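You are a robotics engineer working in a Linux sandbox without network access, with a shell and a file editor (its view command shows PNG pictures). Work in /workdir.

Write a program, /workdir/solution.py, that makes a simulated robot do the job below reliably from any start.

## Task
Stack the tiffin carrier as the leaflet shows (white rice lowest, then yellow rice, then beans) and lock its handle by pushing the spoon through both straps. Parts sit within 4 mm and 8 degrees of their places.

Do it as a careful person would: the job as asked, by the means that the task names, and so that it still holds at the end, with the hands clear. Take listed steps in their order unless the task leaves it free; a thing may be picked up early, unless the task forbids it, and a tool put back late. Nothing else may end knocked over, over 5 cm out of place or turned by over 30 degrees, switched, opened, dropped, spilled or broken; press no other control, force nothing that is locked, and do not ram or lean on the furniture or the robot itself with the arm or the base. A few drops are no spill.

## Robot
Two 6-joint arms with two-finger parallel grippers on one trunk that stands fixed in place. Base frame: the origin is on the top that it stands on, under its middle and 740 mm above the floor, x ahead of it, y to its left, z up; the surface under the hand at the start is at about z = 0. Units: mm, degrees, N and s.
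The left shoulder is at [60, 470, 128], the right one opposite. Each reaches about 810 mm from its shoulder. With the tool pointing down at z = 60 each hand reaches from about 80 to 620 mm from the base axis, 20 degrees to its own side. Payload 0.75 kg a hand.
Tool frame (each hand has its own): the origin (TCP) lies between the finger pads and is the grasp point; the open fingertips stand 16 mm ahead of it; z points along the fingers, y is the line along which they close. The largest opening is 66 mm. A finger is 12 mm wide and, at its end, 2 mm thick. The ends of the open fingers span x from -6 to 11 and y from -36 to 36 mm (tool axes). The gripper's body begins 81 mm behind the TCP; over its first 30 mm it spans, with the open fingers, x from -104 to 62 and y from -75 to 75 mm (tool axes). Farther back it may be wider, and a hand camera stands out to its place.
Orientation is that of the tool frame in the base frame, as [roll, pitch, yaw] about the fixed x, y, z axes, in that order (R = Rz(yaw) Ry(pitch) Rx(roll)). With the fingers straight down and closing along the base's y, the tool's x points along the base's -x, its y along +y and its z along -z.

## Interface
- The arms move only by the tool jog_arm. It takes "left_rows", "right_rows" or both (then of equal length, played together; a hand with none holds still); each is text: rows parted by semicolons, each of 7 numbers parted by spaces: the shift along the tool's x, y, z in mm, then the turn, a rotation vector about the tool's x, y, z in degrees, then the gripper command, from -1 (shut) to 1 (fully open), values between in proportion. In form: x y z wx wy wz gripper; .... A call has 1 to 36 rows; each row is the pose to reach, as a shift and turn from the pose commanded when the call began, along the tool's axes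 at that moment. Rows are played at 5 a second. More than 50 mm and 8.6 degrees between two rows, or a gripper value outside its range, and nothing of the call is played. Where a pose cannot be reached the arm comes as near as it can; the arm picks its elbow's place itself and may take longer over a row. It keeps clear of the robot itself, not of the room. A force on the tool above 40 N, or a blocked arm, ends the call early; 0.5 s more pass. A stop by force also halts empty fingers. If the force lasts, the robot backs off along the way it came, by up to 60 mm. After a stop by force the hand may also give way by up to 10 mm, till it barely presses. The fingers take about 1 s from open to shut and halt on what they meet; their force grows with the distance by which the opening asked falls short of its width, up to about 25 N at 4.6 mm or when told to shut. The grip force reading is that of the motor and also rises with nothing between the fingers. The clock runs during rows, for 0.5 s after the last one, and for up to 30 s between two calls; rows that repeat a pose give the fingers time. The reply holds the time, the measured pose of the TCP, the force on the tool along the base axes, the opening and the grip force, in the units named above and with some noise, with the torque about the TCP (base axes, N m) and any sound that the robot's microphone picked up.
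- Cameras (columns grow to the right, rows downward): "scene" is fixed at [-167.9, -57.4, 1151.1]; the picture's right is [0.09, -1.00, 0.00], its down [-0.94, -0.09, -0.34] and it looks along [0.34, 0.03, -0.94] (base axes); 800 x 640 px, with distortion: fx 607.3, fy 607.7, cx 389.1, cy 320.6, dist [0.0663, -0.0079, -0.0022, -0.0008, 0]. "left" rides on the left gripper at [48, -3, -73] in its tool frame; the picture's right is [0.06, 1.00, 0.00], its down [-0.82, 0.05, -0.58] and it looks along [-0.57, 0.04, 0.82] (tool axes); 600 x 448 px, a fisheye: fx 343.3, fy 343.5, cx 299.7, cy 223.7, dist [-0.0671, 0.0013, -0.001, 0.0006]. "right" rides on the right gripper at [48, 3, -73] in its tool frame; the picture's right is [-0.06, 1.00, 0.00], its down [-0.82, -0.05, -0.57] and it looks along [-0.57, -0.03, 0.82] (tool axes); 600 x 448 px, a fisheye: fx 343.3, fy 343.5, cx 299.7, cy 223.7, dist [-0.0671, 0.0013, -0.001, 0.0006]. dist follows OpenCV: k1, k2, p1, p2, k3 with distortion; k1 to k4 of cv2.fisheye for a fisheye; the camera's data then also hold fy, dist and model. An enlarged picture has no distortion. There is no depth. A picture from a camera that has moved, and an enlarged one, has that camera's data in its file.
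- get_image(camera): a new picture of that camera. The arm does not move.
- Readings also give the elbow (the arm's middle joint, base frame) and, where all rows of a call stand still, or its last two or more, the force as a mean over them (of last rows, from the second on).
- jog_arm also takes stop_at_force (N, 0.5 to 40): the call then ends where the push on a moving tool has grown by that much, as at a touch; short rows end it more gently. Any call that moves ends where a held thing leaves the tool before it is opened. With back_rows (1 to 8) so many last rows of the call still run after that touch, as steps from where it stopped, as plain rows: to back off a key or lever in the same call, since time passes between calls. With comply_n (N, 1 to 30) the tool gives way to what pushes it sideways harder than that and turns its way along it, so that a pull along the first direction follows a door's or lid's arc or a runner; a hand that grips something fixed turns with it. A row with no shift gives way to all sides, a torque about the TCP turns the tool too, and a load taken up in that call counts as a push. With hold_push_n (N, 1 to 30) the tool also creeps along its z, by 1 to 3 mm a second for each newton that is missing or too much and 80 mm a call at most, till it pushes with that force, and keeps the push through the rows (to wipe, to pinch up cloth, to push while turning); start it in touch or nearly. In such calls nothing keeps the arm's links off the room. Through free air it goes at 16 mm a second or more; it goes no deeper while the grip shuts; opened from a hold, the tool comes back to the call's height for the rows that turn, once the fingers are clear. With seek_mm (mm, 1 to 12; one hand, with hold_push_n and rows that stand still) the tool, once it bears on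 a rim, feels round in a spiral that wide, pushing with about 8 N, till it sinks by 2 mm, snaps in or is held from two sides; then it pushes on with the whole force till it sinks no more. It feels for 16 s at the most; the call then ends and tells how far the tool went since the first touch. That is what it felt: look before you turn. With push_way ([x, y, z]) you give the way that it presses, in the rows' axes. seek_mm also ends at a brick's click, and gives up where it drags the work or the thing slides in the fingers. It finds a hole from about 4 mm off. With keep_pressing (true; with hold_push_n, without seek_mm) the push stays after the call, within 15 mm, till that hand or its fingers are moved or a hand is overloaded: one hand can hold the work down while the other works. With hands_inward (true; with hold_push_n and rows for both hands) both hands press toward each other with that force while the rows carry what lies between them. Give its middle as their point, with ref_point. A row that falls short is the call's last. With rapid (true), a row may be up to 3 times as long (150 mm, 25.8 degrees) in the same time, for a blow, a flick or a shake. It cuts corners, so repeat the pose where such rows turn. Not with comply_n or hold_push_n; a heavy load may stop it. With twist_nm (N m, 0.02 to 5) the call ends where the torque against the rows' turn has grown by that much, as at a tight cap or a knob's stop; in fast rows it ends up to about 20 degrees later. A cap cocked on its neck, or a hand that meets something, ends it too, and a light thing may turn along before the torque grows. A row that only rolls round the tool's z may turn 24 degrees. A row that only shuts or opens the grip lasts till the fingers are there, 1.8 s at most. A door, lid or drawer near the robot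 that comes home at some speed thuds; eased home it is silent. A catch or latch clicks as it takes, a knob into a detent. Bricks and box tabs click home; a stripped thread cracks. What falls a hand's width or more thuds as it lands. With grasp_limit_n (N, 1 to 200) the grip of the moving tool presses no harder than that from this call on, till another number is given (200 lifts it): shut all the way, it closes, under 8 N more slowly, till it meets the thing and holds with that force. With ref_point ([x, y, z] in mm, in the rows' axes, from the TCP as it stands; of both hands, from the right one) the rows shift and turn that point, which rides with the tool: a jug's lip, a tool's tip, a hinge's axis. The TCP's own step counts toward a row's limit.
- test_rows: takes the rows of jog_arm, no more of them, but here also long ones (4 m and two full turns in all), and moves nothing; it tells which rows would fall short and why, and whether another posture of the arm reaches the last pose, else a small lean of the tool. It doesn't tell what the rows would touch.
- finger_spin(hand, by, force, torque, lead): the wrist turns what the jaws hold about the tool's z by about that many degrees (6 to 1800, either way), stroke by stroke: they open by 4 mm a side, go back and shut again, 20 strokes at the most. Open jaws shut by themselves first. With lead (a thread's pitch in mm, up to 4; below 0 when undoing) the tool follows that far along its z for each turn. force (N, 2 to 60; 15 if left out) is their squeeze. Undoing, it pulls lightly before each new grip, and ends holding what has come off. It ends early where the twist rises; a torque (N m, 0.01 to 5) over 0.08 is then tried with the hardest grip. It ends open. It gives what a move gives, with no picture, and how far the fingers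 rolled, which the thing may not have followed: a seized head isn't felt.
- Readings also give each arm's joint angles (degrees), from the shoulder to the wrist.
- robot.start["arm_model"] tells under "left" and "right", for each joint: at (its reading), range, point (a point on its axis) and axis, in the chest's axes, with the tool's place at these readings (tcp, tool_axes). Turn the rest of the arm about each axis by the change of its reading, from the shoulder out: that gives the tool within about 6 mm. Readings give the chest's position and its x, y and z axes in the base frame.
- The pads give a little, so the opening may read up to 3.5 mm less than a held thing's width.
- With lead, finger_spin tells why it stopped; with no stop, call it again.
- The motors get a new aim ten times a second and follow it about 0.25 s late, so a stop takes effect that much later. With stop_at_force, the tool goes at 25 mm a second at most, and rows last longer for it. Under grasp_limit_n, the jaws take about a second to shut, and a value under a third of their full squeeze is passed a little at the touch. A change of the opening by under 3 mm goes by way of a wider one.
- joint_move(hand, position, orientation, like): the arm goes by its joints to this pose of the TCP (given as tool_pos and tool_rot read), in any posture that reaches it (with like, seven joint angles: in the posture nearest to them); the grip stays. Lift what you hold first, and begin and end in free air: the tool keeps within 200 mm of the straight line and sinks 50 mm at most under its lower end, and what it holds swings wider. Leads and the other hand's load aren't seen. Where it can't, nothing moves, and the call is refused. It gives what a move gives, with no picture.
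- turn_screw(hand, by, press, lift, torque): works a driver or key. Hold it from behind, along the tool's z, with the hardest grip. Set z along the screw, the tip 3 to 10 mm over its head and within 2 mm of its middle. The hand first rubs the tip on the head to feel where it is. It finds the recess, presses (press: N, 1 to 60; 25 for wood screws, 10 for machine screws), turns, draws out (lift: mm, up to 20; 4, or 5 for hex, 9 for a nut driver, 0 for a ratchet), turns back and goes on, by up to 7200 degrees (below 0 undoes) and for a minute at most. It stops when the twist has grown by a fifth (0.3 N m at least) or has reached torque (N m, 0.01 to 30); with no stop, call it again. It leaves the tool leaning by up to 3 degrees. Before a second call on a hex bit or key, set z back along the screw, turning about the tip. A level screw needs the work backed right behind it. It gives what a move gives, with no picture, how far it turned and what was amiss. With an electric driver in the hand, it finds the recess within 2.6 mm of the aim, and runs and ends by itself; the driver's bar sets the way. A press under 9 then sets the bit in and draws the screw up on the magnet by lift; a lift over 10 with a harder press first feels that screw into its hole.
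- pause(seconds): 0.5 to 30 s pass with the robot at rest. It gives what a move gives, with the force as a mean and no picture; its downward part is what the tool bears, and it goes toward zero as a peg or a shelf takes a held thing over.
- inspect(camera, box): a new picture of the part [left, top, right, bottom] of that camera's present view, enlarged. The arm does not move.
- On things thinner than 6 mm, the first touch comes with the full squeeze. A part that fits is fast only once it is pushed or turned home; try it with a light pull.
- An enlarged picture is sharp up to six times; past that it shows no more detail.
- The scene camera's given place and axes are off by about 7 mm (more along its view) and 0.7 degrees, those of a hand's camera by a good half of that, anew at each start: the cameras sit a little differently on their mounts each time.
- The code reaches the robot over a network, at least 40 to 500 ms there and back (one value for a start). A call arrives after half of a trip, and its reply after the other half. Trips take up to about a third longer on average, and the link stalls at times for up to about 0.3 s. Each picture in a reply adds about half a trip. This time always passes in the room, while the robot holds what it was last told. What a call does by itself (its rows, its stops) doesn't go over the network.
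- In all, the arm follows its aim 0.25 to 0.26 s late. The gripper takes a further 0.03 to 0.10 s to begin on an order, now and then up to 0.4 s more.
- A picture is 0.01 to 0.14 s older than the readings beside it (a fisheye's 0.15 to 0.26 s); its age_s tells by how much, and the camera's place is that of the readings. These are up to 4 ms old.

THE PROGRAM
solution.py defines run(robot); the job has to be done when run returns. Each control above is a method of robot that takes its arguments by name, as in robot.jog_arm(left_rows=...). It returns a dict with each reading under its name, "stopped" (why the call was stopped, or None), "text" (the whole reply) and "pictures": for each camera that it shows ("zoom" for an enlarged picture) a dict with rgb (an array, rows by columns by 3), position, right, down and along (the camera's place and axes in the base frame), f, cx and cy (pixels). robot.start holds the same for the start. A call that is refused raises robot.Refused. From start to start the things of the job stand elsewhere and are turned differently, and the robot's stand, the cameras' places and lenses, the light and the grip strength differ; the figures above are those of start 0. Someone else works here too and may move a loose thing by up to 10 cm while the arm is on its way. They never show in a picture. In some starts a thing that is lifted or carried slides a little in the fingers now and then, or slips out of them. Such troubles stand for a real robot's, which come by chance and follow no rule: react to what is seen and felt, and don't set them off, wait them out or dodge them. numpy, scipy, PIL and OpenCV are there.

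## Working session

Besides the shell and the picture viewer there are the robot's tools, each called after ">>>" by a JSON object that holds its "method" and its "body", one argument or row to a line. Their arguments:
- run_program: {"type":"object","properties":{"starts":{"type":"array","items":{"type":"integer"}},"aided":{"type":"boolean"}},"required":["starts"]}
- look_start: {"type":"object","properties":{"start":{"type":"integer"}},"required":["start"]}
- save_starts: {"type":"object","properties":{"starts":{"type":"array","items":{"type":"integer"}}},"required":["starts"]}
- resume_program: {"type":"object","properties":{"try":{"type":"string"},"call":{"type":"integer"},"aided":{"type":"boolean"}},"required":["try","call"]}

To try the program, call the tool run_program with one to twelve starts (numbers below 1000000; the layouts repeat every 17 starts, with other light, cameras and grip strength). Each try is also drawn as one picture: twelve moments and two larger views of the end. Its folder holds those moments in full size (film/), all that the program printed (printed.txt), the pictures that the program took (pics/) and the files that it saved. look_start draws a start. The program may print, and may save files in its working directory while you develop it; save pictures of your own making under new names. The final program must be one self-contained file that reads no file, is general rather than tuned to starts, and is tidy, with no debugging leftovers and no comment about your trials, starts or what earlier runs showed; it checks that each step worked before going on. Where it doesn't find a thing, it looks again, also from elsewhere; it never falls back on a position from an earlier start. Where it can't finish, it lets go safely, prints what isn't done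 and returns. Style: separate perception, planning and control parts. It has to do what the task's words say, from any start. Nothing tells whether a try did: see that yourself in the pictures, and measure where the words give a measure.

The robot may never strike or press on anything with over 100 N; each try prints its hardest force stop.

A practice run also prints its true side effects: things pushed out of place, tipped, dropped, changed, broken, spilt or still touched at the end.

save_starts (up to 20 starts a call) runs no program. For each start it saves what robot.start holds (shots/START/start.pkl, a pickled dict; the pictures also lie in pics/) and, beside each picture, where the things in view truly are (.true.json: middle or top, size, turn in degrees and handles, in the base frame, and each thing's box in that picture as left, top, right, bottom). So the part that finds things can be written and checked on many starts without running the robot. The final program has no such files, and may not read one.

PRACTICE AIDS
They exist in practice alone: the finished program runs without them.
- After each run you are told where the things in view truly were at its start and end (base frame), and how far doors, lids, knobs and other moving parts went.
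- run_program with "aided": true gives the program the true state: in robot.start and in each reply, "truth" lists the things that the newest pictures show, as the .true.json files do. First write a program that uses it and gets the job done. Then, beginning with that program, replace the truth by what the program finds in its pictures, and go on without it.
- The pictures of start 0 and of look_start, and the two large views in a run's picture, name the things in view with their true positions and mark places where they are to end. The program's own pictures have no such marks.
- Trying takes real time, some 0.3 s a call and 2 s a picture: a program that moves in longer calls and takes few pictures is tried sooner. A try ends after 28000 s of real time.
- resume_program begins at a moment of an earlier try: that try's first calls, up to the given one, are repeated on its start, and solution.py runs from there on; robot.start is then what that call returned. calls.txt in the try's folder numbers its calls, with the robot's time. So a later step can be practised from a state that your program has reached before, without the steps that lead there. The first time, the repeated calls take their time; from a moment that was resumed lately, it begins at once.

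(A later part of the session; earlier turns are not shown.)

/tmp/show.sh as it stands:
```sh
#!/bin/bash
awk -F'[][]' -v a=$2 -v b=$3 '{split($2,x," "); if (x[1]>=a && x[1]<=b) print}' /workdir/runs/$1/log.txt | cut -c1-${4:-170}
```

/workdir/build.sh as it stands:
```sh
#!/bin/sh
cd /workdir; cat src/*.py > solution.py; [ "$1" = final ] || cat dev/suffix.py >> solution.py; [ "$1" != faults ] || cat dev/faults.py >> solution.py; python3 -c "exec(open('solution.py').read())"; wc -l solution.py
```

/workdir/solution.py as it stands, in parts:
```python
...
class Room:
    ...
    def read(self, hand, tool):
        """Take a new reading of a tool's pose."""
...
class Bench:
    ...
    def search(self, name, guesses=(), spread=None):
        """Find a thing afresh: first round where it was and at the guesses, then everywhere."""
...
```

```bash
cd /workdir; /tmp/show.sh 026_start321 316 335 140 | grep -v " fit " ; echo; /tmp/show.sh 026_start322 268 300 140 | grep -v " fit "; grep "== plan" runs/026_start32[12]/log.txt | cut -c1-150
```

```text
[316   578]    wide r spoon       q0.54 n164 d[-1.7 -0.4  8.1 -0.1  8.9  0.6]
[316   578] == set_down spoon
[317   582]  move r 11 want[-1.56  1.7  -6.56  9.73  1.81 22.58] miss[-0.33  0.59 -0.19  0.11  0.83 -0.41] xyz[-0.1 -1.7 -0.2] sag[-0.41 -0.
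[318   587]  move r 20 want[  0.33  54.12 -67.89  -0.45  12.16   3.62] miss[ 0.03  0.4  -0.4  -0.04  0.19  0.33] xyz[ 0.1  0.7 -1.5] sag[-0.
[319   587]    wide r spoon       q0.67 n208 d[ 3.9  0.4 18.1  0.  30.5 -0.5]
[320   593]  move r 25 want[ -5.03  25.81 -33.5   17.81  33.09   3.53] miss[ 0.06 -0.45  0.78 -0.26 -0.69 -0.48] xyz[-0.4  0.4 -0.5] sag[-0.
[321   595]  move r  7 want[-0.06  1.87 -0.54 -0.3  -0.73 -0.55] miss[ 0.21 -1.11 -0.5  -0.15  0.57  0.26] xyz[ 0.2  2.1 11.4] sag[-0.02 -0.
[322   596]  move r  1 want[ 0.   -0.04 -0.01  0.02  0.05  0.03] miss[ 0.02  0.47 -0.79  0.07  0.7   0.26] xyz[ 0.2 -0.5  0. ] sag[-0.02 -0.
[322   596] == release spoon 75.0
[323   600]  jaws right 44 -> 43.7
[323   600] == TROUBLE the right arm does not reach
[323   600] == recover spoon
[324   601]  move r  4 want[ 0.   -2.37 -2.15  1.69  3.85  2.91] miss[-0.02 -0.22  2.67 -0.85 -1.61 -1.58] xyz[ -0.9  -2.6 -10.5] sag[-0.02 
[324   601] == identify None [ 90.3 125. ] 
[324   601] == identify None [ 90.3 125. ] 
[324   601] == search  spoon
[324   601] == park  left
[325   607]  move r 23 want[  7.59 -22.29   9.92 -30.56 -20.64 -87.07] miss[-0.14  1.15 -2.1   0.8   1.42  1.42] xyz[-0.8  1.9  0.3] sag[-0.
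[326   612]  move r 23 want[  7.35 -22.31  11.52 -29.81 -21.02 -84.08] miss[ 0.24 -0.4  -0.   -0.06  0.41 -0.28] xyz[-2.4 -1.8  3.2] sag[ 0.
[328   612] == identify spoon [210.   0.]  spoon: n378 0.83
[328   612] == plan spoon left cost 7.1 tilt 0 at [41.  0. -7.] last True [106.7 140.6 171.9]
[328   612] == pick spoon
[328   612] == park  right
[329   637]  move r 25 want[-39.49 -21.21  22.41  14.25   9.87  64.45] miss[-0.2  -0.38 -0.34  0.49  0.21 -0.42] xyz[-1.3 -0.6  3.9] sag[-0.
[330   643]  move r 25 want[-39.19 -20.78  22.7   13.72   9.64  64.71] miss[ 0.42 -0.54 -0.07 -0.3   0.14  0.34] xyz[-2.1  0.7  2.5] sag[-0.
[331   650]  move l 27 want[ -74.72   53.57  -25.48   -1.81  -27.84 -104.93] miss[-0.12  1.37 -0.3  -0.22 -0.08  0.18] xyz[ -1.6  -1.1 -10.5
[333   652]  move l  5 want[ 0.    1.63  4.19 -0.57 -6.77  0.37] miss[-0.06  0.2  -0.65  0.27  0.38 -0.23] xyz[ 0.8 -1.6  1.4] sag[-0.1  -1.
[334   652] == close_on spoon
[335   654]  move l  4 want[-0.1   2.19  2.12 -0.3  -3.86  0.23] miss[-0.05 -0.29  0.39 -0.01 -0.21 -0.25] xyz[-0.7  0.7  0.7] sag[-0.06 -1.

[268   386]  move l  2 want[ 0.    0.   -0.49  0.32 -0.26  0.9 ] miss[-0.01  0.8  -1.63 -0.03  0.68  0.12] xyz[ 0.3 -1.   0.5] sag[ 0.01  0.
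[269   386]    wide r frame       q0.64 n197 d[ 0.6  0.3 -0.1  0.  -0.1 -0.1]
[269   386]    wide r handle      q0.62 n389 d[-0.3  0.3  0.4  0.2  0.2  0.4]
[269   386]   WATCH handle est c[ -0.    1.6 223. ] rpy[-1.8  1.4 -0.8] z194.0  F[404.9   2.3]
[270   387]  move l  3 want[-0.01  4.   -6.8   0.5   5.13  0.29] miss[-0.22 -2.88  5.18 -0.15 -2.45 -0.28] xyz[-2.7 -0.1  2.8] sag[ 0.03 -0.
[270   387] == steer handle
[271   387]    wide r frame       q0.64 n186 d[ 0.7  0.5 -0.2  0.  -0.1 -0.1]
[271   387]    wide r handle      q0.62 n390 d[ 0.6  0.1 -0.3 -0.3 -0.1 -0.3]
[272   387]   WATCH handle est c[  2.9   7.1 218.4] rpy[-0.2  0.1 -0.5] z189.4  F[405.    2.2]
[273   389]  move l  2 want[ 0.    0.    0.28  0.31 -1.8  -0.33] miss[-0.08 -0.12  1.23  0.17 -0.61 -0.15] xyz[ 0.2 -0.6 -5. ] sag[ 0.16 -1.
[274   389]    wide r frame       q0.63 n143 d[ 0.7  0.3 -0.2 -0.  -0.1 -0.1]
[274   389]    wide r handle      q0.64 n388 d[ 0.4  0.2  0.2 -0.3 -0.  -0.2]
[274   389]   WATCH handle est c[  0.2   0.9 214.1] rpy[-1.4  0.3 -0.3] z185.1  F[405.    2.1]
[275   391]  move l  2 want[ 0.    0.   -0.88  0.    0.41  0.  ] miss[-0.03 -0.47  2.68  0.27 -1.89 -0.38] xyz[ 2.1 -1.8 -8.4] sag[ 0.24 -1.
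[276   391]    wide r frame       q0.64 n144 d[ 1.8  0.9  0.1  0.1 -0.4 -0.1]
[276   391]    wide r handle      q0.61 n369 d[ 0.2  0.3 -0.5 -0.   0.  -0.1]
[276   391]   WATCH handle est c[ -0.3  -1.3 209.8] rpy[-1.7  0.2 -0.1] z180.8  F[405.    2.1]
[277   392]  move l  3 want[ 0.    0.   -1.8  -0.22  1.38  0.26] miss[ 0.02 -0.56 -0.9  -0.31  1.07  0.17] xyz[-2.9  2.7  9.5] sag[ 0.27 -1.
[278   392]    wide r frame       q0.65 n201 d[ 0.5  0.2 -0.1 -0.  -0.1 -0.1]
[278   392]    wide r handle      q0.61 n389 d[-0.2 -1.8  0.2 -1.9  0.2  0.3]
[278   392]   WATCH handle est c[  1.8   4.2 228.4] rpy[-2.5  1.1 -0.4] z199.4  F[405.   2.]
[279   394]  move l  3 want[ 0.    0.    2.    0.   -1.4  -0.17] miss[ 0.04 -0.15  2.15 -0.07 -1.66 -0.23] xyz[ 1.8 -2.3 -9.2] sag[ 0.25 -0.
[280   394]    wide r frame       q0.66 n141 d[ 0.8  0.7 -0.2  0.1 -0.1 -0.1]
[280   394]    wide r handle      q0.63 n370 d[-0.3 -0.5  0.5 -1.5  0.1  0.1]
[280   394]   WATCH handle est c[ -1.4  -0.7 210. ] rpy[-2.3  0.6 -0.5] z181.0  F[405.1   1.9]
[281   396]  move l  3 want[ 0.    0.   -1.76  0.    1.58  0.25] miss[-0.04  0.04 -0.57  0.15  0.38  0.12] xyz[-0.3  0.6  2.6] sag[ 0.22 -0.
[282   396]    wide r frame       q0.65 n194 d[ 0.5  0.6 -0.1  0.1 -0.  -0.1]
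[282   396]    wide r handle      q0.62 n387 d[ 0.4 -0.2  0.3 -0.7  0.1  0.4]
[282   396]   WATCH handle est c[  1.2   2.5 221.3] rpy[-2.8  0.8 -0.3] z192.4  F[405.2   1.9]
[282   396] == TROUBLE the left arm does not reach
[282   396] == recover handle
[282   396] == withdraw handle
[283   396]    wide r frame       q0.61 n225 d[-0.1  0.3 -0.1  0.1  0.  -0.1]
[284   398]  move l  3 want[ 0.    2.88 -7.55  0.18  4.59  0.92] miss[ 0.04 -2.52  4.13 -0.07 -1.67 -0.51] xyz[-1.1  2.5  4.2] sag[ 0.26 -0.
[284   398] == set_down handle
[285   401]  move l 11 want[-15.   -30.84  52.51  -0.12 -21.28  -4.14] miss[ 0.15 -1.52  2.18 -0.12 -1.25 -0.19] xyz[-0.8  5.   0.5] sag[ 0.
[286   405]  move l 16 want[ -2.97 -23.34  61.98  -2.98 -37.71  12.99] miss[ 0.09 -0.71 -0.02 -0.44 -0.04 -0.1 ] xyz[-0.3 -0.8  4. ] sag[ 0.
[288   408]  move l  6 want[ 0.15  3.7   2.1   0.45 -4.72  0.27] miss[-0.02  0.11  0.47  0.43 -0.6   0.01] xyz[ 0.3  1.2 -2.4] sag[-0.01 -0.
[289   410]  move l  6 want[ 0.02  2.13  0.95  0.29 -3.02 -0.89] miss[-0.09 -0.42 -0.12  0.61 -0.16 -0.48] xyz[ 1.1 -1.8  3.2] sag[-0.25 -0.
[290   410]  move l  1 want[-0.   -0.07 -0.04 -0.03  0.11  0.03] miss[ 0.04 -0.1   0.16 -0.33  0.18  0.19] xyz[-0.7  1.5 -0.5] sag[-0.25 -0.
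[290   410] == release handle 75.0
[291   412]  jaws left 38 -> 37.7
[292   416]  move l 16 want[ -1.57 -12.34  -3.94  -1.87  16.3    1.4 ] miss[-0.38 -0.13  0.59  0.39 -0.23 -0.68] xyz[-1.5  2.  -2.4] sag[-0.
[293   416] == plan handle left cost 1.8 tilt 29 at [ 5.7  3.5 38. ] last True [405.9   1.1 164.8]
[293   416] == pick handle
[293   416] == park  right
[294   421]  move r 15 want[-11.74 -25.26  15.6  -29.2   10.52  48.49] miss[ 0.09 -0.98  0.51 -0.13  0.09 -0.07] xyz[-4.3 -0.7  3.2] sag[-0.
[295   425]  move r 15 want[-10.15 -20.68  12.87 -24.9    8.93  41.65] miss[ 0.08 -0.57  0.1   0.18 -0.14  0.29] xyz[-1.5  0.9  1.8] sag[-0.
[296   430]  move l 22 want[ 13.76   1.07   1.   -19.61   2.15 116.09] miss[ 0.39  0.64 -0.13 -0.04  0.02  0.31] xyz[ 1.9  0.2 -2.4] sag[ 0.
[297   435]  move l 22 want[ 13.27   0.42   1.12 -19.42   2.12 114.87] miss[-0.42 -0.21 -0.01  0.62  0.04 -0.56] xyz[-1.2  0.5  0.2] sag[-0.
[299   438]  move l  7 want[ -4.48   7.21   2.82  -5.39 -10.32   3.58] miss[ 0.32  0.32 -0.21 -0.38  0.    0.28] xyz[ 1.8 -0.9 -0.2] sag[ 0.
[300   438] == close_on handle
runs/026_start321/log.txt:[ 42    62] == plan white rice left cost 0.4 tilt 0 at [ 4.6 50.9 41. ] last True [ 91.5 141.7   2.7]
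runs/026_start321/log.txt:[ 91   149] == plan yellow rice left cost 1.3 tilt 0 at [11.3 49.8 33. ] last True [ 92.9 142.5  56.7]
runs/026_start321/log.txt:[138   240] == plan beans left cost 0.2 tilt 0 at [ 0.7 51.1 25. ] last True [ 95.9 133.8 102.7]
runs/026_start321/log.txt:[153   282] == plan beans left cost 0.2 tilt 0 at [-0.7 51.1 25. ] last True [ 96.  133.7 102.7]
runs/026_start321/log.txt:[201   364] == plan lid right cost 0.0 tilt 0 at [ 0.   0.  13.8] last False [220.   0.   0.]
runs/026_start321/log.txt:[222   419] == plan lid left cost 2.8 tilt 0 at [ 0.   0.  13.8] last True [ 96.4 133.2 140.4]
runs/026_start321/log.txt:[262   480] == plan handle left cost 0.0 tilt 0 at [ 0.   0.  36.3] last True [ 97.1 132.3 164.8]
runs/026_start321/log.txt:[305   546] == plan spoon right cost 2.6 tilt 20 at [43.8 -0.  -8.7] last False [220.    0.    4.8]
runs/026_start321/log.txt:[328   612] == plan spoon left cost 7.1 tilt 0 at [41.  0. -7.] last True [106.7 140.6 171.9]
runs/026_start322/log.txt:[ 42    54] == plan white rice right cost 6.9 tilt 40 at [42.5 29.2 43.5] last True [403.6  -2.    2.9]
runs/026_start322/log.txt:[101   137] == plan yellow rice left cost 4.2 tilt 24 at [-43.9  26.6  34.5] last True [405.5   1.9  56.9]
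runs/026_start322/log.txt:[151   220] == plan beans left cost 1.5 tilt 16 at [-13.7  49.3  26. ] last True [403.8   5.1 102.9]
runs/026_start322/log.txt:[195   279] == plan lid right cost 4.8 tilt 24 at [ 0.9  0.  14. ] last True [404.7   2.3 140.2]
runs/026_start322/log.txt:[242   341] == plan handle left cost 1.7 tilt 29 at [-5.7 -3.5 38. ] last True [405.2   2.2 164.7]
runs/026_start322/log.txt:[293   416] == plan handle left cost 1.8 tilt 29 at [ 5.7  3.5 38. ] last True [405.9   1.1 164.8]
runs/026_start322/log.txt:[339   480] == plan spoon right cost 5.6 tilt 8 at [39.8  0.  -9.6] last True [401.1 -10.8 171.8]
```

```bash
cd /workdir; cat src/00_head.py src/60_plan.py src/75_bench.py
```

```text
"""Stack a tiffin carrier and lock its handle with the spoon.

Parts of the program:
  geometry    poses, twists and the shapes of the things
  perception  pictures, edge fitting and a filter that keeps the room's state
  planning    arm kinematics, clearances, grasps and viewpoints
  control     arm motion, picking, threading and the job itself

Lengths are in mm, angles in degrees unless a name says otherwise.
"""
import contextlib
import copy
import functools
import itertools

import cv2
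import numpy as np
from scipy.sparse.csgraph import dijkstra
from scipy.spatial import ConvexHull
from scipy.spatial.transform import Rotation

X, Y, Z = np.eye(3)
HANDS = ("left", "right")
FAR = 45.0


class Trouble(Exception):
    """A step did not work out."""


class NoWay(Trouble):
    """An arm cannot get to where it should."""


class Lost(Trouble):
    """A thing is nowhere to be seen."""


# ----------------------------------------------------------------------------
# Planning: grips, viewpoints and routes
# ----------------------------------------------------------------------------

APPROACH = 75.0       # from where a hand looks at a part to where it grips it
BACK_OFF = 24.0       # from a part that is let go to where the fingers are clear
LIFT = 35.0
FREE_GAP = 28.0       # kept from everything on a route
CRUISE = 68.0         # kept over the table on a route, since loose things may have been moved
WORK_LIMIT = 690.0    # the table's far side
RIGHTED = shift(0, -17, 0) @ handle_tipped(25)    # let go like this, the handle sinks onto its plate


def toppled(T):
    return tilt_of(T) > 90


def room_for(bodies, obstacles):
    """Clearance of the bodies from the obstacles, the table and the far side."""
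    least = clearance(bodies, obstacles)
    for shape, T in bodies[1:]:
        skin = apply(T, shape.skin)
        least = min(least, skin[:, 2].min(), WORK_LIMIT + FREE_GAP - skin[:, 0].max())
    return least


def reach_cost(hand, tools):
    margin = min(joint_margin(joints(hand, T)) for T in tools)
    return np.inf if margin < -5 else 2 * max(1 - margin / 22, 0) ** 2 + max(-margin, 0)


def room_cost(hand, tools, part, obstacles):
    """The cost of passing the tool poses with open fingers, and the first of them also with shut ones."""
    least = FAR
    for T, opening in [(T, part.opening) for T in tools] + [(tools[0], part.widths[0])]:
        least = min(least, room_for(arm_bodies(hand, joints(hand, T), opening), obstacles))
        if least < 2:
            return np.inf
    return 4 * max(1 - (least - 6) / 18, 0) ** 2 + max(6 - least, 0)


class Site:
    """A place where a part is taken or left, in one of its allowed turns.

    `way` lists the part's poses on its way in; the last is where it stands.
    `rest` is the shape that it lies on there, which the fingers may come near.
    """

    def __init__(self, way, back, rest=None):
        self.way, self.back, self.rest, self.pose = way, back, rest, way[-1]

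    def cost(self, grip):
        return 0.0

    def last_tool(self, grip):
        return self.pose @ grip

    def tools(self, grip):
        last = self.last_tool(grip)
        return [last] + [T @ grip for T in self.way[-2::-1]] + [last @ shift(0, 0, -self.back)]


class SpoonSite(Site):
    """The spoon may start out rolled, which eases the arm's reach, and comes level as it goes home."""

    def __init__(self, frame, roll):
        home = frame @ shift(SPOON_HOME, 0, SPOON.seat + 2)
        start = np.array([SPOON_WAIT - SPOON_TIP - SPOON_HOME, 0, 0, roll, 0, 0])
        super().__init__([home @ from_step(start * share) for share in np.linspace(1, 0, 6)], BACK_OFF)
        self.roll = roll

    def cost(self, grip):
        """The hand's camera sees the tip and the holes only from the bowl's side of the fingers."""
        return (self.roll / 22) ** 2 + 15 * (grip[0, 0] < 0)

    def last_tool(self, grip):
        return self.pose @ shift(0 if by_bowl(grip) else SPOON_REST, 0, 0) @ grip


def table_sites(part, T):
    rest = BLOCK if part is SPOON and T[2, 3] > 22 else None
    return [Site([shift(0, 0, LIFT) @ T @ turn(Z, a), T @ turn(Z, a)], APPROACH, rest) for a in part.turns]


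def carrier_sites(part, frame):
    if part is SPOON:
        return [SpoonSite(frame @ turn(Z, a), roll) for a in (0, 180) for roll in range(-16, 17, 8)]
    heights = np.linspace(STRAP_TOP + 18, part.seat, int((STRAP_TOP - part.seat) / 30) + 2)
    return [Site([frame @ turn(Z, a) @ shift(0, 0, z) for z in heights], BACK_OFF) for a in part.turns]


class Transfer:
    """One hand takes a part at one site with a grip and leaves it at another.

    A wide turn of the wrist on the way is awkward when the fingers lean.
    """

    def __init__(self, hand, grip, source, target, cost):
        self.hand, self.grip, self.source, self.target = hand, grip, source, target
        swing = (joints(hand, source.pose @ grip) - joints(hand, target.pose @ grip))[5]
        self.cost = cost + (swing / 200 * (180 - tilt_of(grip)) / 30) ** 2


def alike(A, B):
    return norm(to_step(inverse(A) @ B)) < 20


class GripPlanner:
    """Finds the hand and grip for moving a part, shunning transfers that have failed from where it lies."""

    def __init__(self, part, obstacles, failed=()):
        self.part, self.obstacles, self.failed = part, obstacles, failed

    def _grips(self, hand, T, failed):
        """The (cost, grip) that keep the fingertips out of the table with the part at T."""
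        return [(cost + sum(1.5 for t in failed if t.hand == hand and alike(t.grip, grip)), grip)
                for cost, grip in self.part.grips if apply(T @ grip, FINGERTIP)[2] > -2]

    def _reachable(self, hand, grips, sites):
        """For each grip, the (cost, site) within the arm's reach."""
        found = [[(site.cost(grip) + reach_cost(hand, site.tools(grip)), site) for site in sites] for _, grip in grips]
        return [[option for option in options if option[0] < np.inf] for options in found]

    def _best_site(self, hand, grip, options):
        best = (np.inf, None)
        for cost, site in sorted(options, key=lambda o: o[0]):
            if cost < best[0]:
                cost += room_cost(hand, site.tools(grip), self.part, [o for o in self.obstacles if o[0] is not site.rest])
                best = min(best, (cost, site), key=lambda o: o[0])
        return best

    def _ranked(self, hand, grips, site_lists, count):
        """The cheapest few (cost, grip, sites) that serve one site of each list."""
        reachable = zip(grips, *(self._reachable(hand, grips, sites) for sites in site_lists))
        hopes = [(cost + sum(min(o[0] for o in options) for options in ends), cost, grip, ends)
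                 for (cost, grip), *ends in reachable if all(ends)]
        found = []
        for hope, cost, grip, ends in sorted(hopes, key=lambda h: h[0]):
            if len(found) >= count and hope >= found[count - 1][0]:
                break
            sites = []
            for options in ends[::-1]:
                if cost < np.inf:
                    extra, site = self._best_site(hand, grip, options)
                    cost, sites = cost + extra, [site] + sites
            if cost < np.inf:
                found = sorted(found + [(cost, grip, sites)], key=lambda f: f[0])
        return found[:count]

    def site(self, hand, grip, sites):
        """The site that suits a given grip best."""
        for _, _, (site,) in self._ranked(hand, [(0, grip)], [sites], 1):
            return site
        raise Trouble(f"the {hand} hand cannot put the {self.part.name} down as it holds it")

    def _route_cost(self, transfer):
        """A way with many corners is a narrow one, and may be shut when things lie a little otherwise."""
        hand, grip = transfer.hand, transfer.grip
        planner = RoutePlanner(hand, self.part.widths[0], self.obstacles, (self.part.shape, inverse(grip)))
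        try:
            stops = planner.route(*(joints(hand, site.way[0] @ grip) for site in (transfer.source, transfer.target)))
        except NoWay:
            return 12
        return 0.8 * max(len(stops) - 2, 0)

    def _cheapest(self, plans):
        """The cost and the first transfer of the best plan, which is a list of transfers."""
        best = (np.inf, None)
        for cost, plan in sorted(((sum(t.cost for t in plan), plan) for plan in plans), key=lambda p: p[0]):
            for transfer in plan[::-1]:
                if cost < best[0]:
                    cost += self._route_cost(transfer)
            best = min(best, (cost, plan[0]), key=lambda p: p[0])
        return best

    def direct(self, sources, targets):
        """The best way to do it with a single transfer."""
        return self._cheapest([Transfer(hand, grip, *sites, cost)] for hand in HANDS for cost, grip, sites in
                              self._ranked(hand, self._grips(hand, sources[0].pose, self.failed), [sources, targets], 4))

    def next_transfer(self, sources, targets):
        """The transfer to make now, and whether it ends at a target rather than on the table."""
        cost, direct = self.direct(sources, targets)
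        if cost > 4.5:
            relay_cost, relay = self.relay(sources, targets)
            if relay_cost < cost - 1.7:
                return relay, False
        if direct is None:
            raise Trouble(f"no grip takes the {self.part.name} to the carrier")
        return direct, True

    def _joined(self, ends, sites):
        """The best transfer between one of each hand's ranked (cost, grip, sites) and one of the sites, or None."""
        best = None
        for hand in HANDS:
            for cost, grip, (end,) in ends[hand]:
                if best is None or cost < best.cost:
                    extra, site = self._best_site(hand, grip, self._reachable(hand, [(0, grip)], sites)[0])
                    if site:
                        transfer = Transfer(hand, grip, end, site, cost + extra)
                        best = transfer if best is None or transfer.cost < best.cost else best
        return best

    def relay(self, sources, targets):
        """The best way to do it with a transfer to a free spot, and a second one from there."""
        first, second = ({hand: self._ranked(hand, self._grips(hand, T, failed), [sites], 8) for hand in HANDS}
                         for T, sites, failed in ((sources[0].pose, sources, self.failed), (self.part.rest, targets, ())))
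        period = 360 // len(self.part.turns)
        spots = []
        for x, y, yaw in itertools.product(range(120, 521, 50), range(-400, 401, 50), range(0, period, 30)):
            T = standing(x, y, yaw) @ self.part.rest
            landings = sites = table_sites(self.part, T)
            if toppled(sources[0].pose):
                landings = [tipped for site in sites for tipped in table_sites(self.part, site.pose @ RIGHTED)]
            hope = sum(min([cost + reach_cost(hand, [site.pose @ grip]) for hand in HANDS
                            for cost, grip, _ in ends[hand][:3] for site in near[::len(near) // 8 + 1]], default=np.inf)
                       for ends, near in ((first, landings), (second, sites)))
            if hope < np.inf and clearance([(self.part.shape, T)], self.obstacles) > 35:
                spots.append((hope + norm(T[:3, 3] - targets[0].pose[:3, 3]) / 1000, landings, sites))
        plans = []
        for _, landings, sites in sorted(spots, key=lambda s: s[0])[:25]:
            onward = self._joined(second, sites)
            there = onward and self._joined(first, landings)
            if there:
                plans.append([there, onward])
        return self._cheapest(plans)


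def looking(eye, target, aim):
    """Tool pose whose camera at `eye` has the target `aim` degrees off the fingers."""
    sight = np.asarray(target, float) - eye
    lean = 90 - np.degrees(np.arcsin(-sight[2] / norm(sight))) - aim
    return pose(grasp(eye, heading(sight), lean)[:3, :3], eye) @ shift(-48, 0, 73)


def viewpoints(hand, target, distances, elevations):
    """Reachable (cost, tool pose, way to the eye) round a target."""
    for distance, elevation, bearing, aim in itertools.product(distances, elevations, range(0, 360, 12), (16, 40)):
        way = (turn(Z, bearing) @ turn(Y, -elevation))[:3, 0]
        T = looking(target + distance * way, target, aim)
        cost = reach_cost(hand, [T])
        if cost < np.inf:
            yield cost + distance / 150, T, way


def hidden_share(camera, lens, points, bodies):
    hidden = ~lens.shows(lens.project(apply(inverse(camera), points)), 15)
    for shape, T in bodies:
        back = inverse(T)
        hidden |= shape.hides(apply(back, camera[:3, 3]), apply(back, points), 3.0)
    return hidden.mean()


def best_viewpoint(hand, mount, lens, options, points, blockers, obstacles):
    """The cheapest of the (cost, tool pose) that sees the points and keeps clear of the obstacles."""
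    best = (np.inf, None)
    for cost, T in sorted(options, key=lambda o: o[0]):
        if cost >= best[0]:
            break
        cost += 8 * hidden_share(T @ mount, lens, points, blockers + [(finger_shape(66), T)])
        if cost < best[0] and room_for(arm_bodies(hand, joints(hand, T), 66), obstacles) > FREE_GAP + 8:
            best = (cost, T)
    if best[1] is None:
        raise Trouble(f"the {hand} hand finds no place to look from")
    return best[1]


def levelled(T):
    """The pose with its z turned upright by the shortest way."""
    axis = np.cross(T[:3, 2], Z)
    return pose(turn(unit(axis), tilt_of(T))[:3, :3] @ T[:3, :3], T[:3, 3])


class RoutePlanner:
    """Finds a free way for one arm. What it holds, as (shape, pose in the tool), stays level."""

    def __init__(self, hand, opening, obstacles, held=None):
        self.hand, self.opening, self.obstacles, self.held = hand, opening, obstacles, held

    def between(self, a, b, share):
        """Joint angles so far along the leg from a to b."""
        q = a + (b - a) * share
        if self.held is None:
            return q
        load = self.held[1]

        def tilt(q):
            T = tool_pose(self.hand, q) @ load
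            return to_step(inverse(levelled(T)) @ T)

        T = levelled(tool_pose(self.hand, q) @ load) @ from_step(tilt(a) * (1 - share) + tilt(b) * share)
        return joints(self.hand, T @ inverse(load))

    def _room(self, q):
        """The tool's place, the arm's clearance and the height of its lowest point."""
        bodies = arm_bodies(self.hand, q, self.opening)
        if self.held:
            bodies.append((self.held[0], bodies[0][1] @ self.held[1]))
        return (bodies[0][1][:3, 3], room_for(bodies, self.obstacles),
                min(apply(T, shape.skin)[:, 2].min() for shape, T in bodies))

    def _clear(self, q, ends, gap):
        """Whether a posture keeps the gap and the height, or less of them only near the route's ends."""
        place, room, height = self._room(q)
        return (room >= min([gap] + [least - 3 + norm(place - end) / 6 for end, least, _ in ends])
                and height >= min([CRUISE] + [lowest - 6 + norm((place - end)[:2]) / 2 for end, _, lowest in ends]))

    def _free(self, a, b, ends, gap):
        count = int(np.abs((b - a) * JOINT_LEVERS).max() / 22) + 2
        samples = np.array([self.between(a, b, t) for t in np.linspace(0, 1, count + 1)])
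        return (min(map(joint_margin, samples)) > min(joint_margin(a), joint_margin(b), 0) - 4
                and np.abs(np.diff(samples, axis=0)).max() < 30
                and all(self._clear(samples[i], ends, gap) for i in np.argsort(np.arange(count + 1) % 4)))

    def _exits(self, q):
        """Stops on the way out of a posture: higher up, nearer to the shoulder and aside."""
        T = tool_pose(self.hand, q)
        inward = (SHOULDERS[self.hand] + HAND_LENGTH * T[:3, 2] - T[:3, 3]) * [1, 1, 0]
        for height, radius, swing in itertools.product((T[2, 3], T[2, 3] + 50, 220, 290, 350), (700, 430, 330, 240),
                                                       (0, -15, 15)):
            step = max(height - T[2, 3], 0) * Z + max(norm(inward) - radius, 0) * unit(inward)
            yield joints(self.hand, shift(*step) @ T) + (swing, 0, 0, 0, 0, 0)

    def _scattered(self, start, goal, count):
        """Stops at random round the route's ends."""
        for q in np.random.default_rng(0).uniform(np.minimum(start, goal) - 30, np.maximum(start, goal) + 30, (count, 6)):
            if self.held:
                q = joints(self.hand, levelled(tool_pose(self.hand, q) @ self.held[1]) @ inverse(self.held[1]))
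            yield q

    def route(self, start, goal):
        """Joint angles of the stops on a short free way from start to goal."""
        ends = [self._room(start), self._room(goal)]
        if self._free(start, goal, ends, FREE_GAP):
            return [goal]
        for gap, count, power in ((FREE_GAP, 0, 1), (FREE_GAP * 0.7, 400, 2)):
            stops = np.unique([*self._exits(start), *self._exits(goal), *self._scattered(start, goal, count)], axis=0)
            stops = np.array([start, goal] + [q for q in stops if joint_margin(q) > 0 and self._clear(q, ends, gap)])
            lengths = np.linalg.norm((stops[:, None] - stops) * JOINT_LEVERS, axis=2) ** power + 200 ** power
            free = functools.lru_cache(None)(lambda i, j: self._free(stops[i], stops[j], ends, gap))
            for _ in range(60 + count):
                onward, way = dijkstra(lengths, indices=1, return_predecessors=True)[1], [0]
                while onward[way[-1]] >= 0:
                    way.append(onward[way[-1]])
                blocked = next((leg for leg in zip(way, way[1:]) if not free(*leg)), None)
                if blocked is None:
                    break
                lengths[blocked] = lengths[blocked[::-1]] = np.inf
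            if way[-1] == 1 and blocked is None:
                return stops[way[1:]]
        raise NoWay(f"the {self.hand} arm finds no free way")
# ----------------------------------------------------------------------------
# Control: getting about and looking round
# ----------------------------------------------------------------------------

SURVEY_ROUNDS = [(230, 290, -15, (0, 25, 50, 75, 100)), (300, 300, 0, (-15, 12, 37, 62, 87)),
                 (170, 280, -25, (110, 85, 60, 35, 10, -15))]


def hovering(hand, bearing, radius=230.0, height=290.0, lean=0.0):
    """Tool pose at a bearing from the shoulder, counted toward the other arm."""
    yaw = bearing if hand == "right" else -bearing
    return grasp(SHOULDERS[hand] * [1, 1, 0] + apply(turn(Z, yaw), (radius, 0, height)), yaw, lean)


class Bench:
    """The two arms and their eyes."""

    def __init__(self, robot):
        self.room = Room(robot.start)
        self.eyes = Eyes(robot, self.room)
        self.finder = Finder(self.room, self.eyes)
        self.arms = {hand: Arm(robot, self.room, hand) for hand in HANDS}

    def free_hands(self):
        return [hand for hand in HANDS if not self.arms[hand].load]

    def go(self, hand, T, opening=66, short=0.0, insist=True):
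        """Bring a hand to a pose, or `short` of it. If need be, the other arm makes way."""
        arm = self.arms[hand]
        if not arm.load:
            arm.jaws = opening / 33 - 1
        try:
            arm.travel(T, self.room.things(but=[arm.load]) + self.room.arm(other(hand)), short)
        except NoWay:
            if not (insist and self.park(other(hand), insist=False)):
                raise
            self.go(hand, T, opening, short, insist=False)

    def park(self, hand, insist=True):
        """Send a free hand home, and tell whether it had to move."""
        home = hovering(hand, 0)
        away = hand in self.free_hands() and norm(self.room.tool(hand)[:3, 3] - home[:3, 3]) > 40
        if away:
            self.go(hand, home, insist=insist)
        return away

    def look_from(self, hand, options, points, blockers=(), obstacles=()):
        """Bring a hand to the best of some (cost, tool pose) for seeing the points."""
        room = self.room
        obstacles = [*obstacles, *room.things(), *room.arm(other(hand))]
        blockers = [*blockers, *room.arm(other(hand))]
        for _ in range(4):
            T = best_viewpoint(hand, room.mount[hand], self.eyes.lens[hand], options, points, blockers, obstacles)
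            with contextlib.suppress(NoWay):
                return self.go(hand, T)
            options = [option for option in options if norm(option[1][:3, 3] - T[:3, 3]) > 120]
        raise NoWay(f"the {hand} hand finds no way to a place to look from")

    def survey(self, wanted):
        """Look over the whole table, from one round of places after another, till all are found."""
        for radius, height, lean, bearings in SURVEY_ROUNDS:
            for hand in self.free_hands():
                for bearing in bearings:
                    if not wanted:
                        return
                    with contextlib.suppress(Trouble):
                        self.park(other(hand))
                        self.go(hand, hovering(hand, bearing, radius, height, lean))
                        self.finder.scan(hand, wanted)
            if "leaflet" in wanted and self.finder.place_leaflet():
                wanted.remove("leaflet")
        if wanted - {"leaflet"}:
            raise Lost("not found: " + ", ".join(sorted(wanted)))

    def search(self, name, guesses=(), spread=None):
        """Find a thing afresh: first round where it was and at the guesses, then everywhere."""
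        wanted, place = {name}, self.room.pose(name)[:3, 3] * [1, 1, 0]
        for hand in sorted(self.free_hands(), key=lambda hand: norm(self.room.tool(hand)[:3, 3] - place)):
            if wanted:
                with contextlib.suppress(Trouble):
                    self.park(other(hand))
                    options = [(cost - 3 * way[2], T) for cost, T, way in viewpoints(hand, place, (400, 470), (45, 60, 75, 85))
                               if T[2, 3] > STRAP_TOP + 70]
                    self.look_from(hand, options, place + np.r_[ring(150, 0), ring(70, 50)])
                    self.finder.scan(hand, wanted)
                    if wanted and guesses:
                        wanted.discard(self.finder.identify(hand, guesses, spread))
        self.survey(wanted)
```

```bash
cd /workdir; ./build.sh final; python3 - <<'E'
import ast,re,collections
src=open('solution.py').read(); t=ast.parse(src)
words=collections.Counter(re.findall(r'[A-Za-z_]\w*',src))
names=set()
for n in ast.walk(t):
    if isinstance(n,(ast.FunctionDef,ast.ClassDef)): names.add(n.name)
    if isinstance(n,ast.Name) and isinstance(n.ctx,ast.Store): names.add(n.id)
    if isinstance(n,ast.Attribute) and isinstance(n.ctx,ast.Store): names.add(n.attr)
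    if isinstance(n,ast.arg): names.add(n.arg)
print('once:',sorted(n for n in names if words[n]<2))
# unused args/locals
for f in ast.walk(t):
    if isinstance(f,ast.FunctionDef):
        used={n.id for n in ast.walk(f) if isinstance(n,ast.Name) and isinstance(n.ctx,ast.Load)}
        st={n.id for n in ast.walk(f) if isinstance(n,ast.Name) and isinstance(n.ctx,ast.Store)}|{a.arg for a in f.args.args}
        u=st-used-{'self','_'}
        if u: print(f.name,u)
print('long lines',sum(len(l)>125 for l in src.split('\n')), max(map(len,src.split('\n'))))
print([l for l in src.split('\n') if re.search(r'open\(|pickle|truth|start\d|trial|debug|TODO',l)])
E
cat src/10_geom.py | sed -n 1,192p
```

```text
2336 solution.py
once: []
cost {'grip'}
widths {'grip'}
long lines 2 127
['            trial = copy.deepcopy(room)', '            trial.loosen(knocked, jolts[knocked])', '            wider = trial.fit(hand, name, picture, trial.spread(hand, name))', '            trial = copy.deepcopy(self.room)', '            trial.put(name, T, spread)', '            fit = trial.fit(hand, name, picture, np.linalg.inv(np.linalg.inv(trial.spread(hand, name)) + sighted))']
# ----------------------------------------------------------------------------
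# Geometry
# ----------------------------------------------------------------------------

def pose(rotation=None, position=(0, 0, 0)):
    T = np.eye(4)
    if rotation is not None:
        T[:3, :3] = rotation
    T[:3, 3] = position
    return T


def shift(x, y, z):
    return pose(None, (x, y, z))


def turn(axis, degrees):
    x, y, z = axis
    K = np.array([[0, -z, y], [z, 0, -x], [-y, x, 0]])
    a = np.radians(degrees)
    return pose(np.eye(3) + np.sin(a) * K + (1 - np.cos(a)) * K @ K)


def standing(x, y, yaw, z=0.0):
    return shift(x, y, z) @ turn(Z, yaw)


def inverse(T):
    return pose(T[:3, :3].T, -T[:3, :3].T @ T[:3, 3])


def apply(T, points):
    return np.asarray(points, float) @ T[:3, :3].T + T[:3, 3]


def from_step(step):
    """Pose of a step: a shift followed by a rotation vector in degrees."""
    return pose(Rotation.from_rotvec(step[3:], degrees=True).as_matrix(), step[:3])


def to_step(T):
    return np.r_[T[:3, 3], Rotation.from_matrix(T[:3, :3]).as_rotvec(degrees=True)]


def carry_step(T):
    """Matrix that takes a small step in frame T to the same step in T's parent."""
    R = T[:3, :3]
    A = np.zeros((6, 6))
    A[:3, :3] = A[3:, 3:] = R
    A[:3, 3:] = np.cross(T[:3, 3], R.T).T * np.radians(1)
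    return A


def unit(v):
    v = np.asarray(v, float)
    return v / (np.linalg.norm(v, axis=-1, keepdims=True) + 1e-12)


def norm(v):
    return float(np.linalg.norm(v))


def heading(v):
    return float(np.degrees(np.arctan2(v[1], v[0])))


def wrap(angle, period=360.0):
    return (angle + period / 2) % period - period / 2


def tilt_of(T):
    return float(np.degrees(np.arccos(np.clip(T[2, 2], -1, 1))))


def box_corners(x, y, z):
    return np.array(list(itertools.product(x, y, z)), float)


def ring(radius, z, count=24):
    a = np.arange(count) * 2 * np.pi / count
    return np.c_[radius * np.cos(a), radius * np.sin(a), np.full(count, float(z))]


class Shape:
    """A rigid body as visible edges and as convex solids that hide and collide."""

    def __init__(self):
        self.points = np.zeros((0, 3))
        self.tangents = np.zeros((0, 3))
        self.rods = []
        self.solids = []
        self.skin = np.zeros((0, 3))
        self.low, self.high = np.full(3, np.inf), np.full(3, -np.inf)

    def _add(self, points, tangents):
        self.points = np.r_[self.points, points]
        self.tangents = np.r_[self.tangents, np.broadcast_to(unit(tangents), points.shape)]

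    def path(self, corners, closed=False, spacing=3.0):
        corners = np.asarray(corners, float)
        ends = np.roll(corners, -1, 0) if closed else corners[1:]
        for a, b in zip(corners, ends):
            length = norm(b - a)
            count = int(max(length / spacing, min(length / 1.3, 6)) + 0.5) or 1
            self._add(a + np.outer((np.arange(count) + 0.5) / count, b - a), b - a)

    def oval(self, radius, z, x=0.0, width=None, spacing=3.0):
        width = width or radius
        count = int(max(np.pi * (radius + width) / spacing, 32))
        a = np.arange(count) * 2 * np.pi / count
        self._add(np.c_[x + radius * np.cos(a), width * np.sin(a), np.full(count, float(z))],
                  np.c_[-radius * np.sin(a), width * np.cos(a), np.zeros(count)])

    def cut(self, outline, depth):
        """Edges of a flat outline drawn out along `depth`."""
        outline = np.asarray(outline, float)
        self.path(outline, closed=True)
        self.path(outline + depth, closed=True)
        for corner in outline:
            self.path([corner, corner + depth])

    def solid(self, corners):
        hull = ConvexHull(np.asarray(corners, float))
        planes = hull.equations
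        self.solids.append(planes[np.unique(planes.round(3), axis=0, return_index=True)[1]])
        skin = [self.skin]
        for face in hull.points[hull.simplices]:
            for a, b in zip(face, np.roll(face, 1, 0)):
                skin.append(np.linspace(a, b, int(norm(b - a) / 12) + 2))
        skin = np.concatenate(skin)
        self.skin = skin[np.unique((skin / 6).round(), axis=0, return_index=True)[1]]
        self.low, self.high = np.minimum(self.low, hull.min_bound), np.maximum(self.high, hull.max_bound)

    def block(self, x, y, z):
        self.solid(box_corners(x, y, z))

    def rod(self, a, b, radius):
        """A cylinder: its outline depends on where it is seen from."""
        a, b = np.array(a, float), np.array(b, float)
        self.rods.append((a, b, radius))
        along = unit(b - a)
        side = unit(np.cross(along, X if abs(along[0]) < 0.9 else Y))
        section = ring(radius, 0, 24 if radius > 5 else 6) @ np.array([side, np.cross(along, side), along])
        self.solid(np.r_[a + section, b + section])

    def edges(self, eye):
        """Edge points and their directions, for an eye in the shape's frame."""
        points, tangents = [self.points], [self.tangents]
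        for a, b, radius in self.rods:
            along = unit(b - a)
            away = eye - a - along * ((eye - a) @ along)
            cosine = radius / norm(away)
            if cosine < 0.98:
                count = int(norm(b - a) / 2.5) + 1
                spine = a + np.outer((np.arange(count) + 0.5) / count, b - a) + radius * cosine * unit(away)
                side = radius * np.sqrt(1 - cosine ** 2) * np.cross(along, unit(away))
                points += [spine + side, spine - side]
                tangents.append(np.tile(along, (2 * count, 1)))
        return np.concatenate(points), np.concatenate(tangents)

    def hides(self, eye, points, margin):
        """Which sight lines pass through a solid grown by `margin`."""
        hidden = np.zeros(len(points), bool)
        for planes in self.solids:
            at_eye = planes[:, :3] @ eye + planes[:, 3] - margin
            rate = (points - eye) @ planes[:, :3].T
            rate[np.abs(rate) < 1e-9] = 1e-9
            crossing = -at_eye / rate
            enter = np.where(rate < 0, crossing, 0).max(1, initial=0)
            leave = np.where(rate > 0, crossing, 1).min(1, initial=1)
            hidden |= enter < leave
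        return hidden

    def gap(self, points):
        """About how far the nearest of the points is from the solids, up to FAR."""
        points = points[((points > self.low - FAR) & (points < self.high + FAR)).all(1)]
        if not len(points):
            return FAR
        return min([FAR] + [(points @ p[:, :3].T + p[:, 3]).max(1).min() for p in self.solids])


def clearance(bodies, others):
    """Least distance, up to FAR, between two lists of (shape, pose)."""
    least = FAR
    for (a, A), (b, B) in itertools.product(bodies, others):
        between = inverse(A) @ B
        apart = norm(apply(between, b.low + b.high) + between[:3, 3] - a.low - a.high) / 2
        if apart < (norm(a.high - a.low) + norm(b.high - b.low)) / 2 + least:
            least = min(least, a.gap(apply(between, b.skin)), b.gap(apply(inverse(between), a.skin)))
    return least
```

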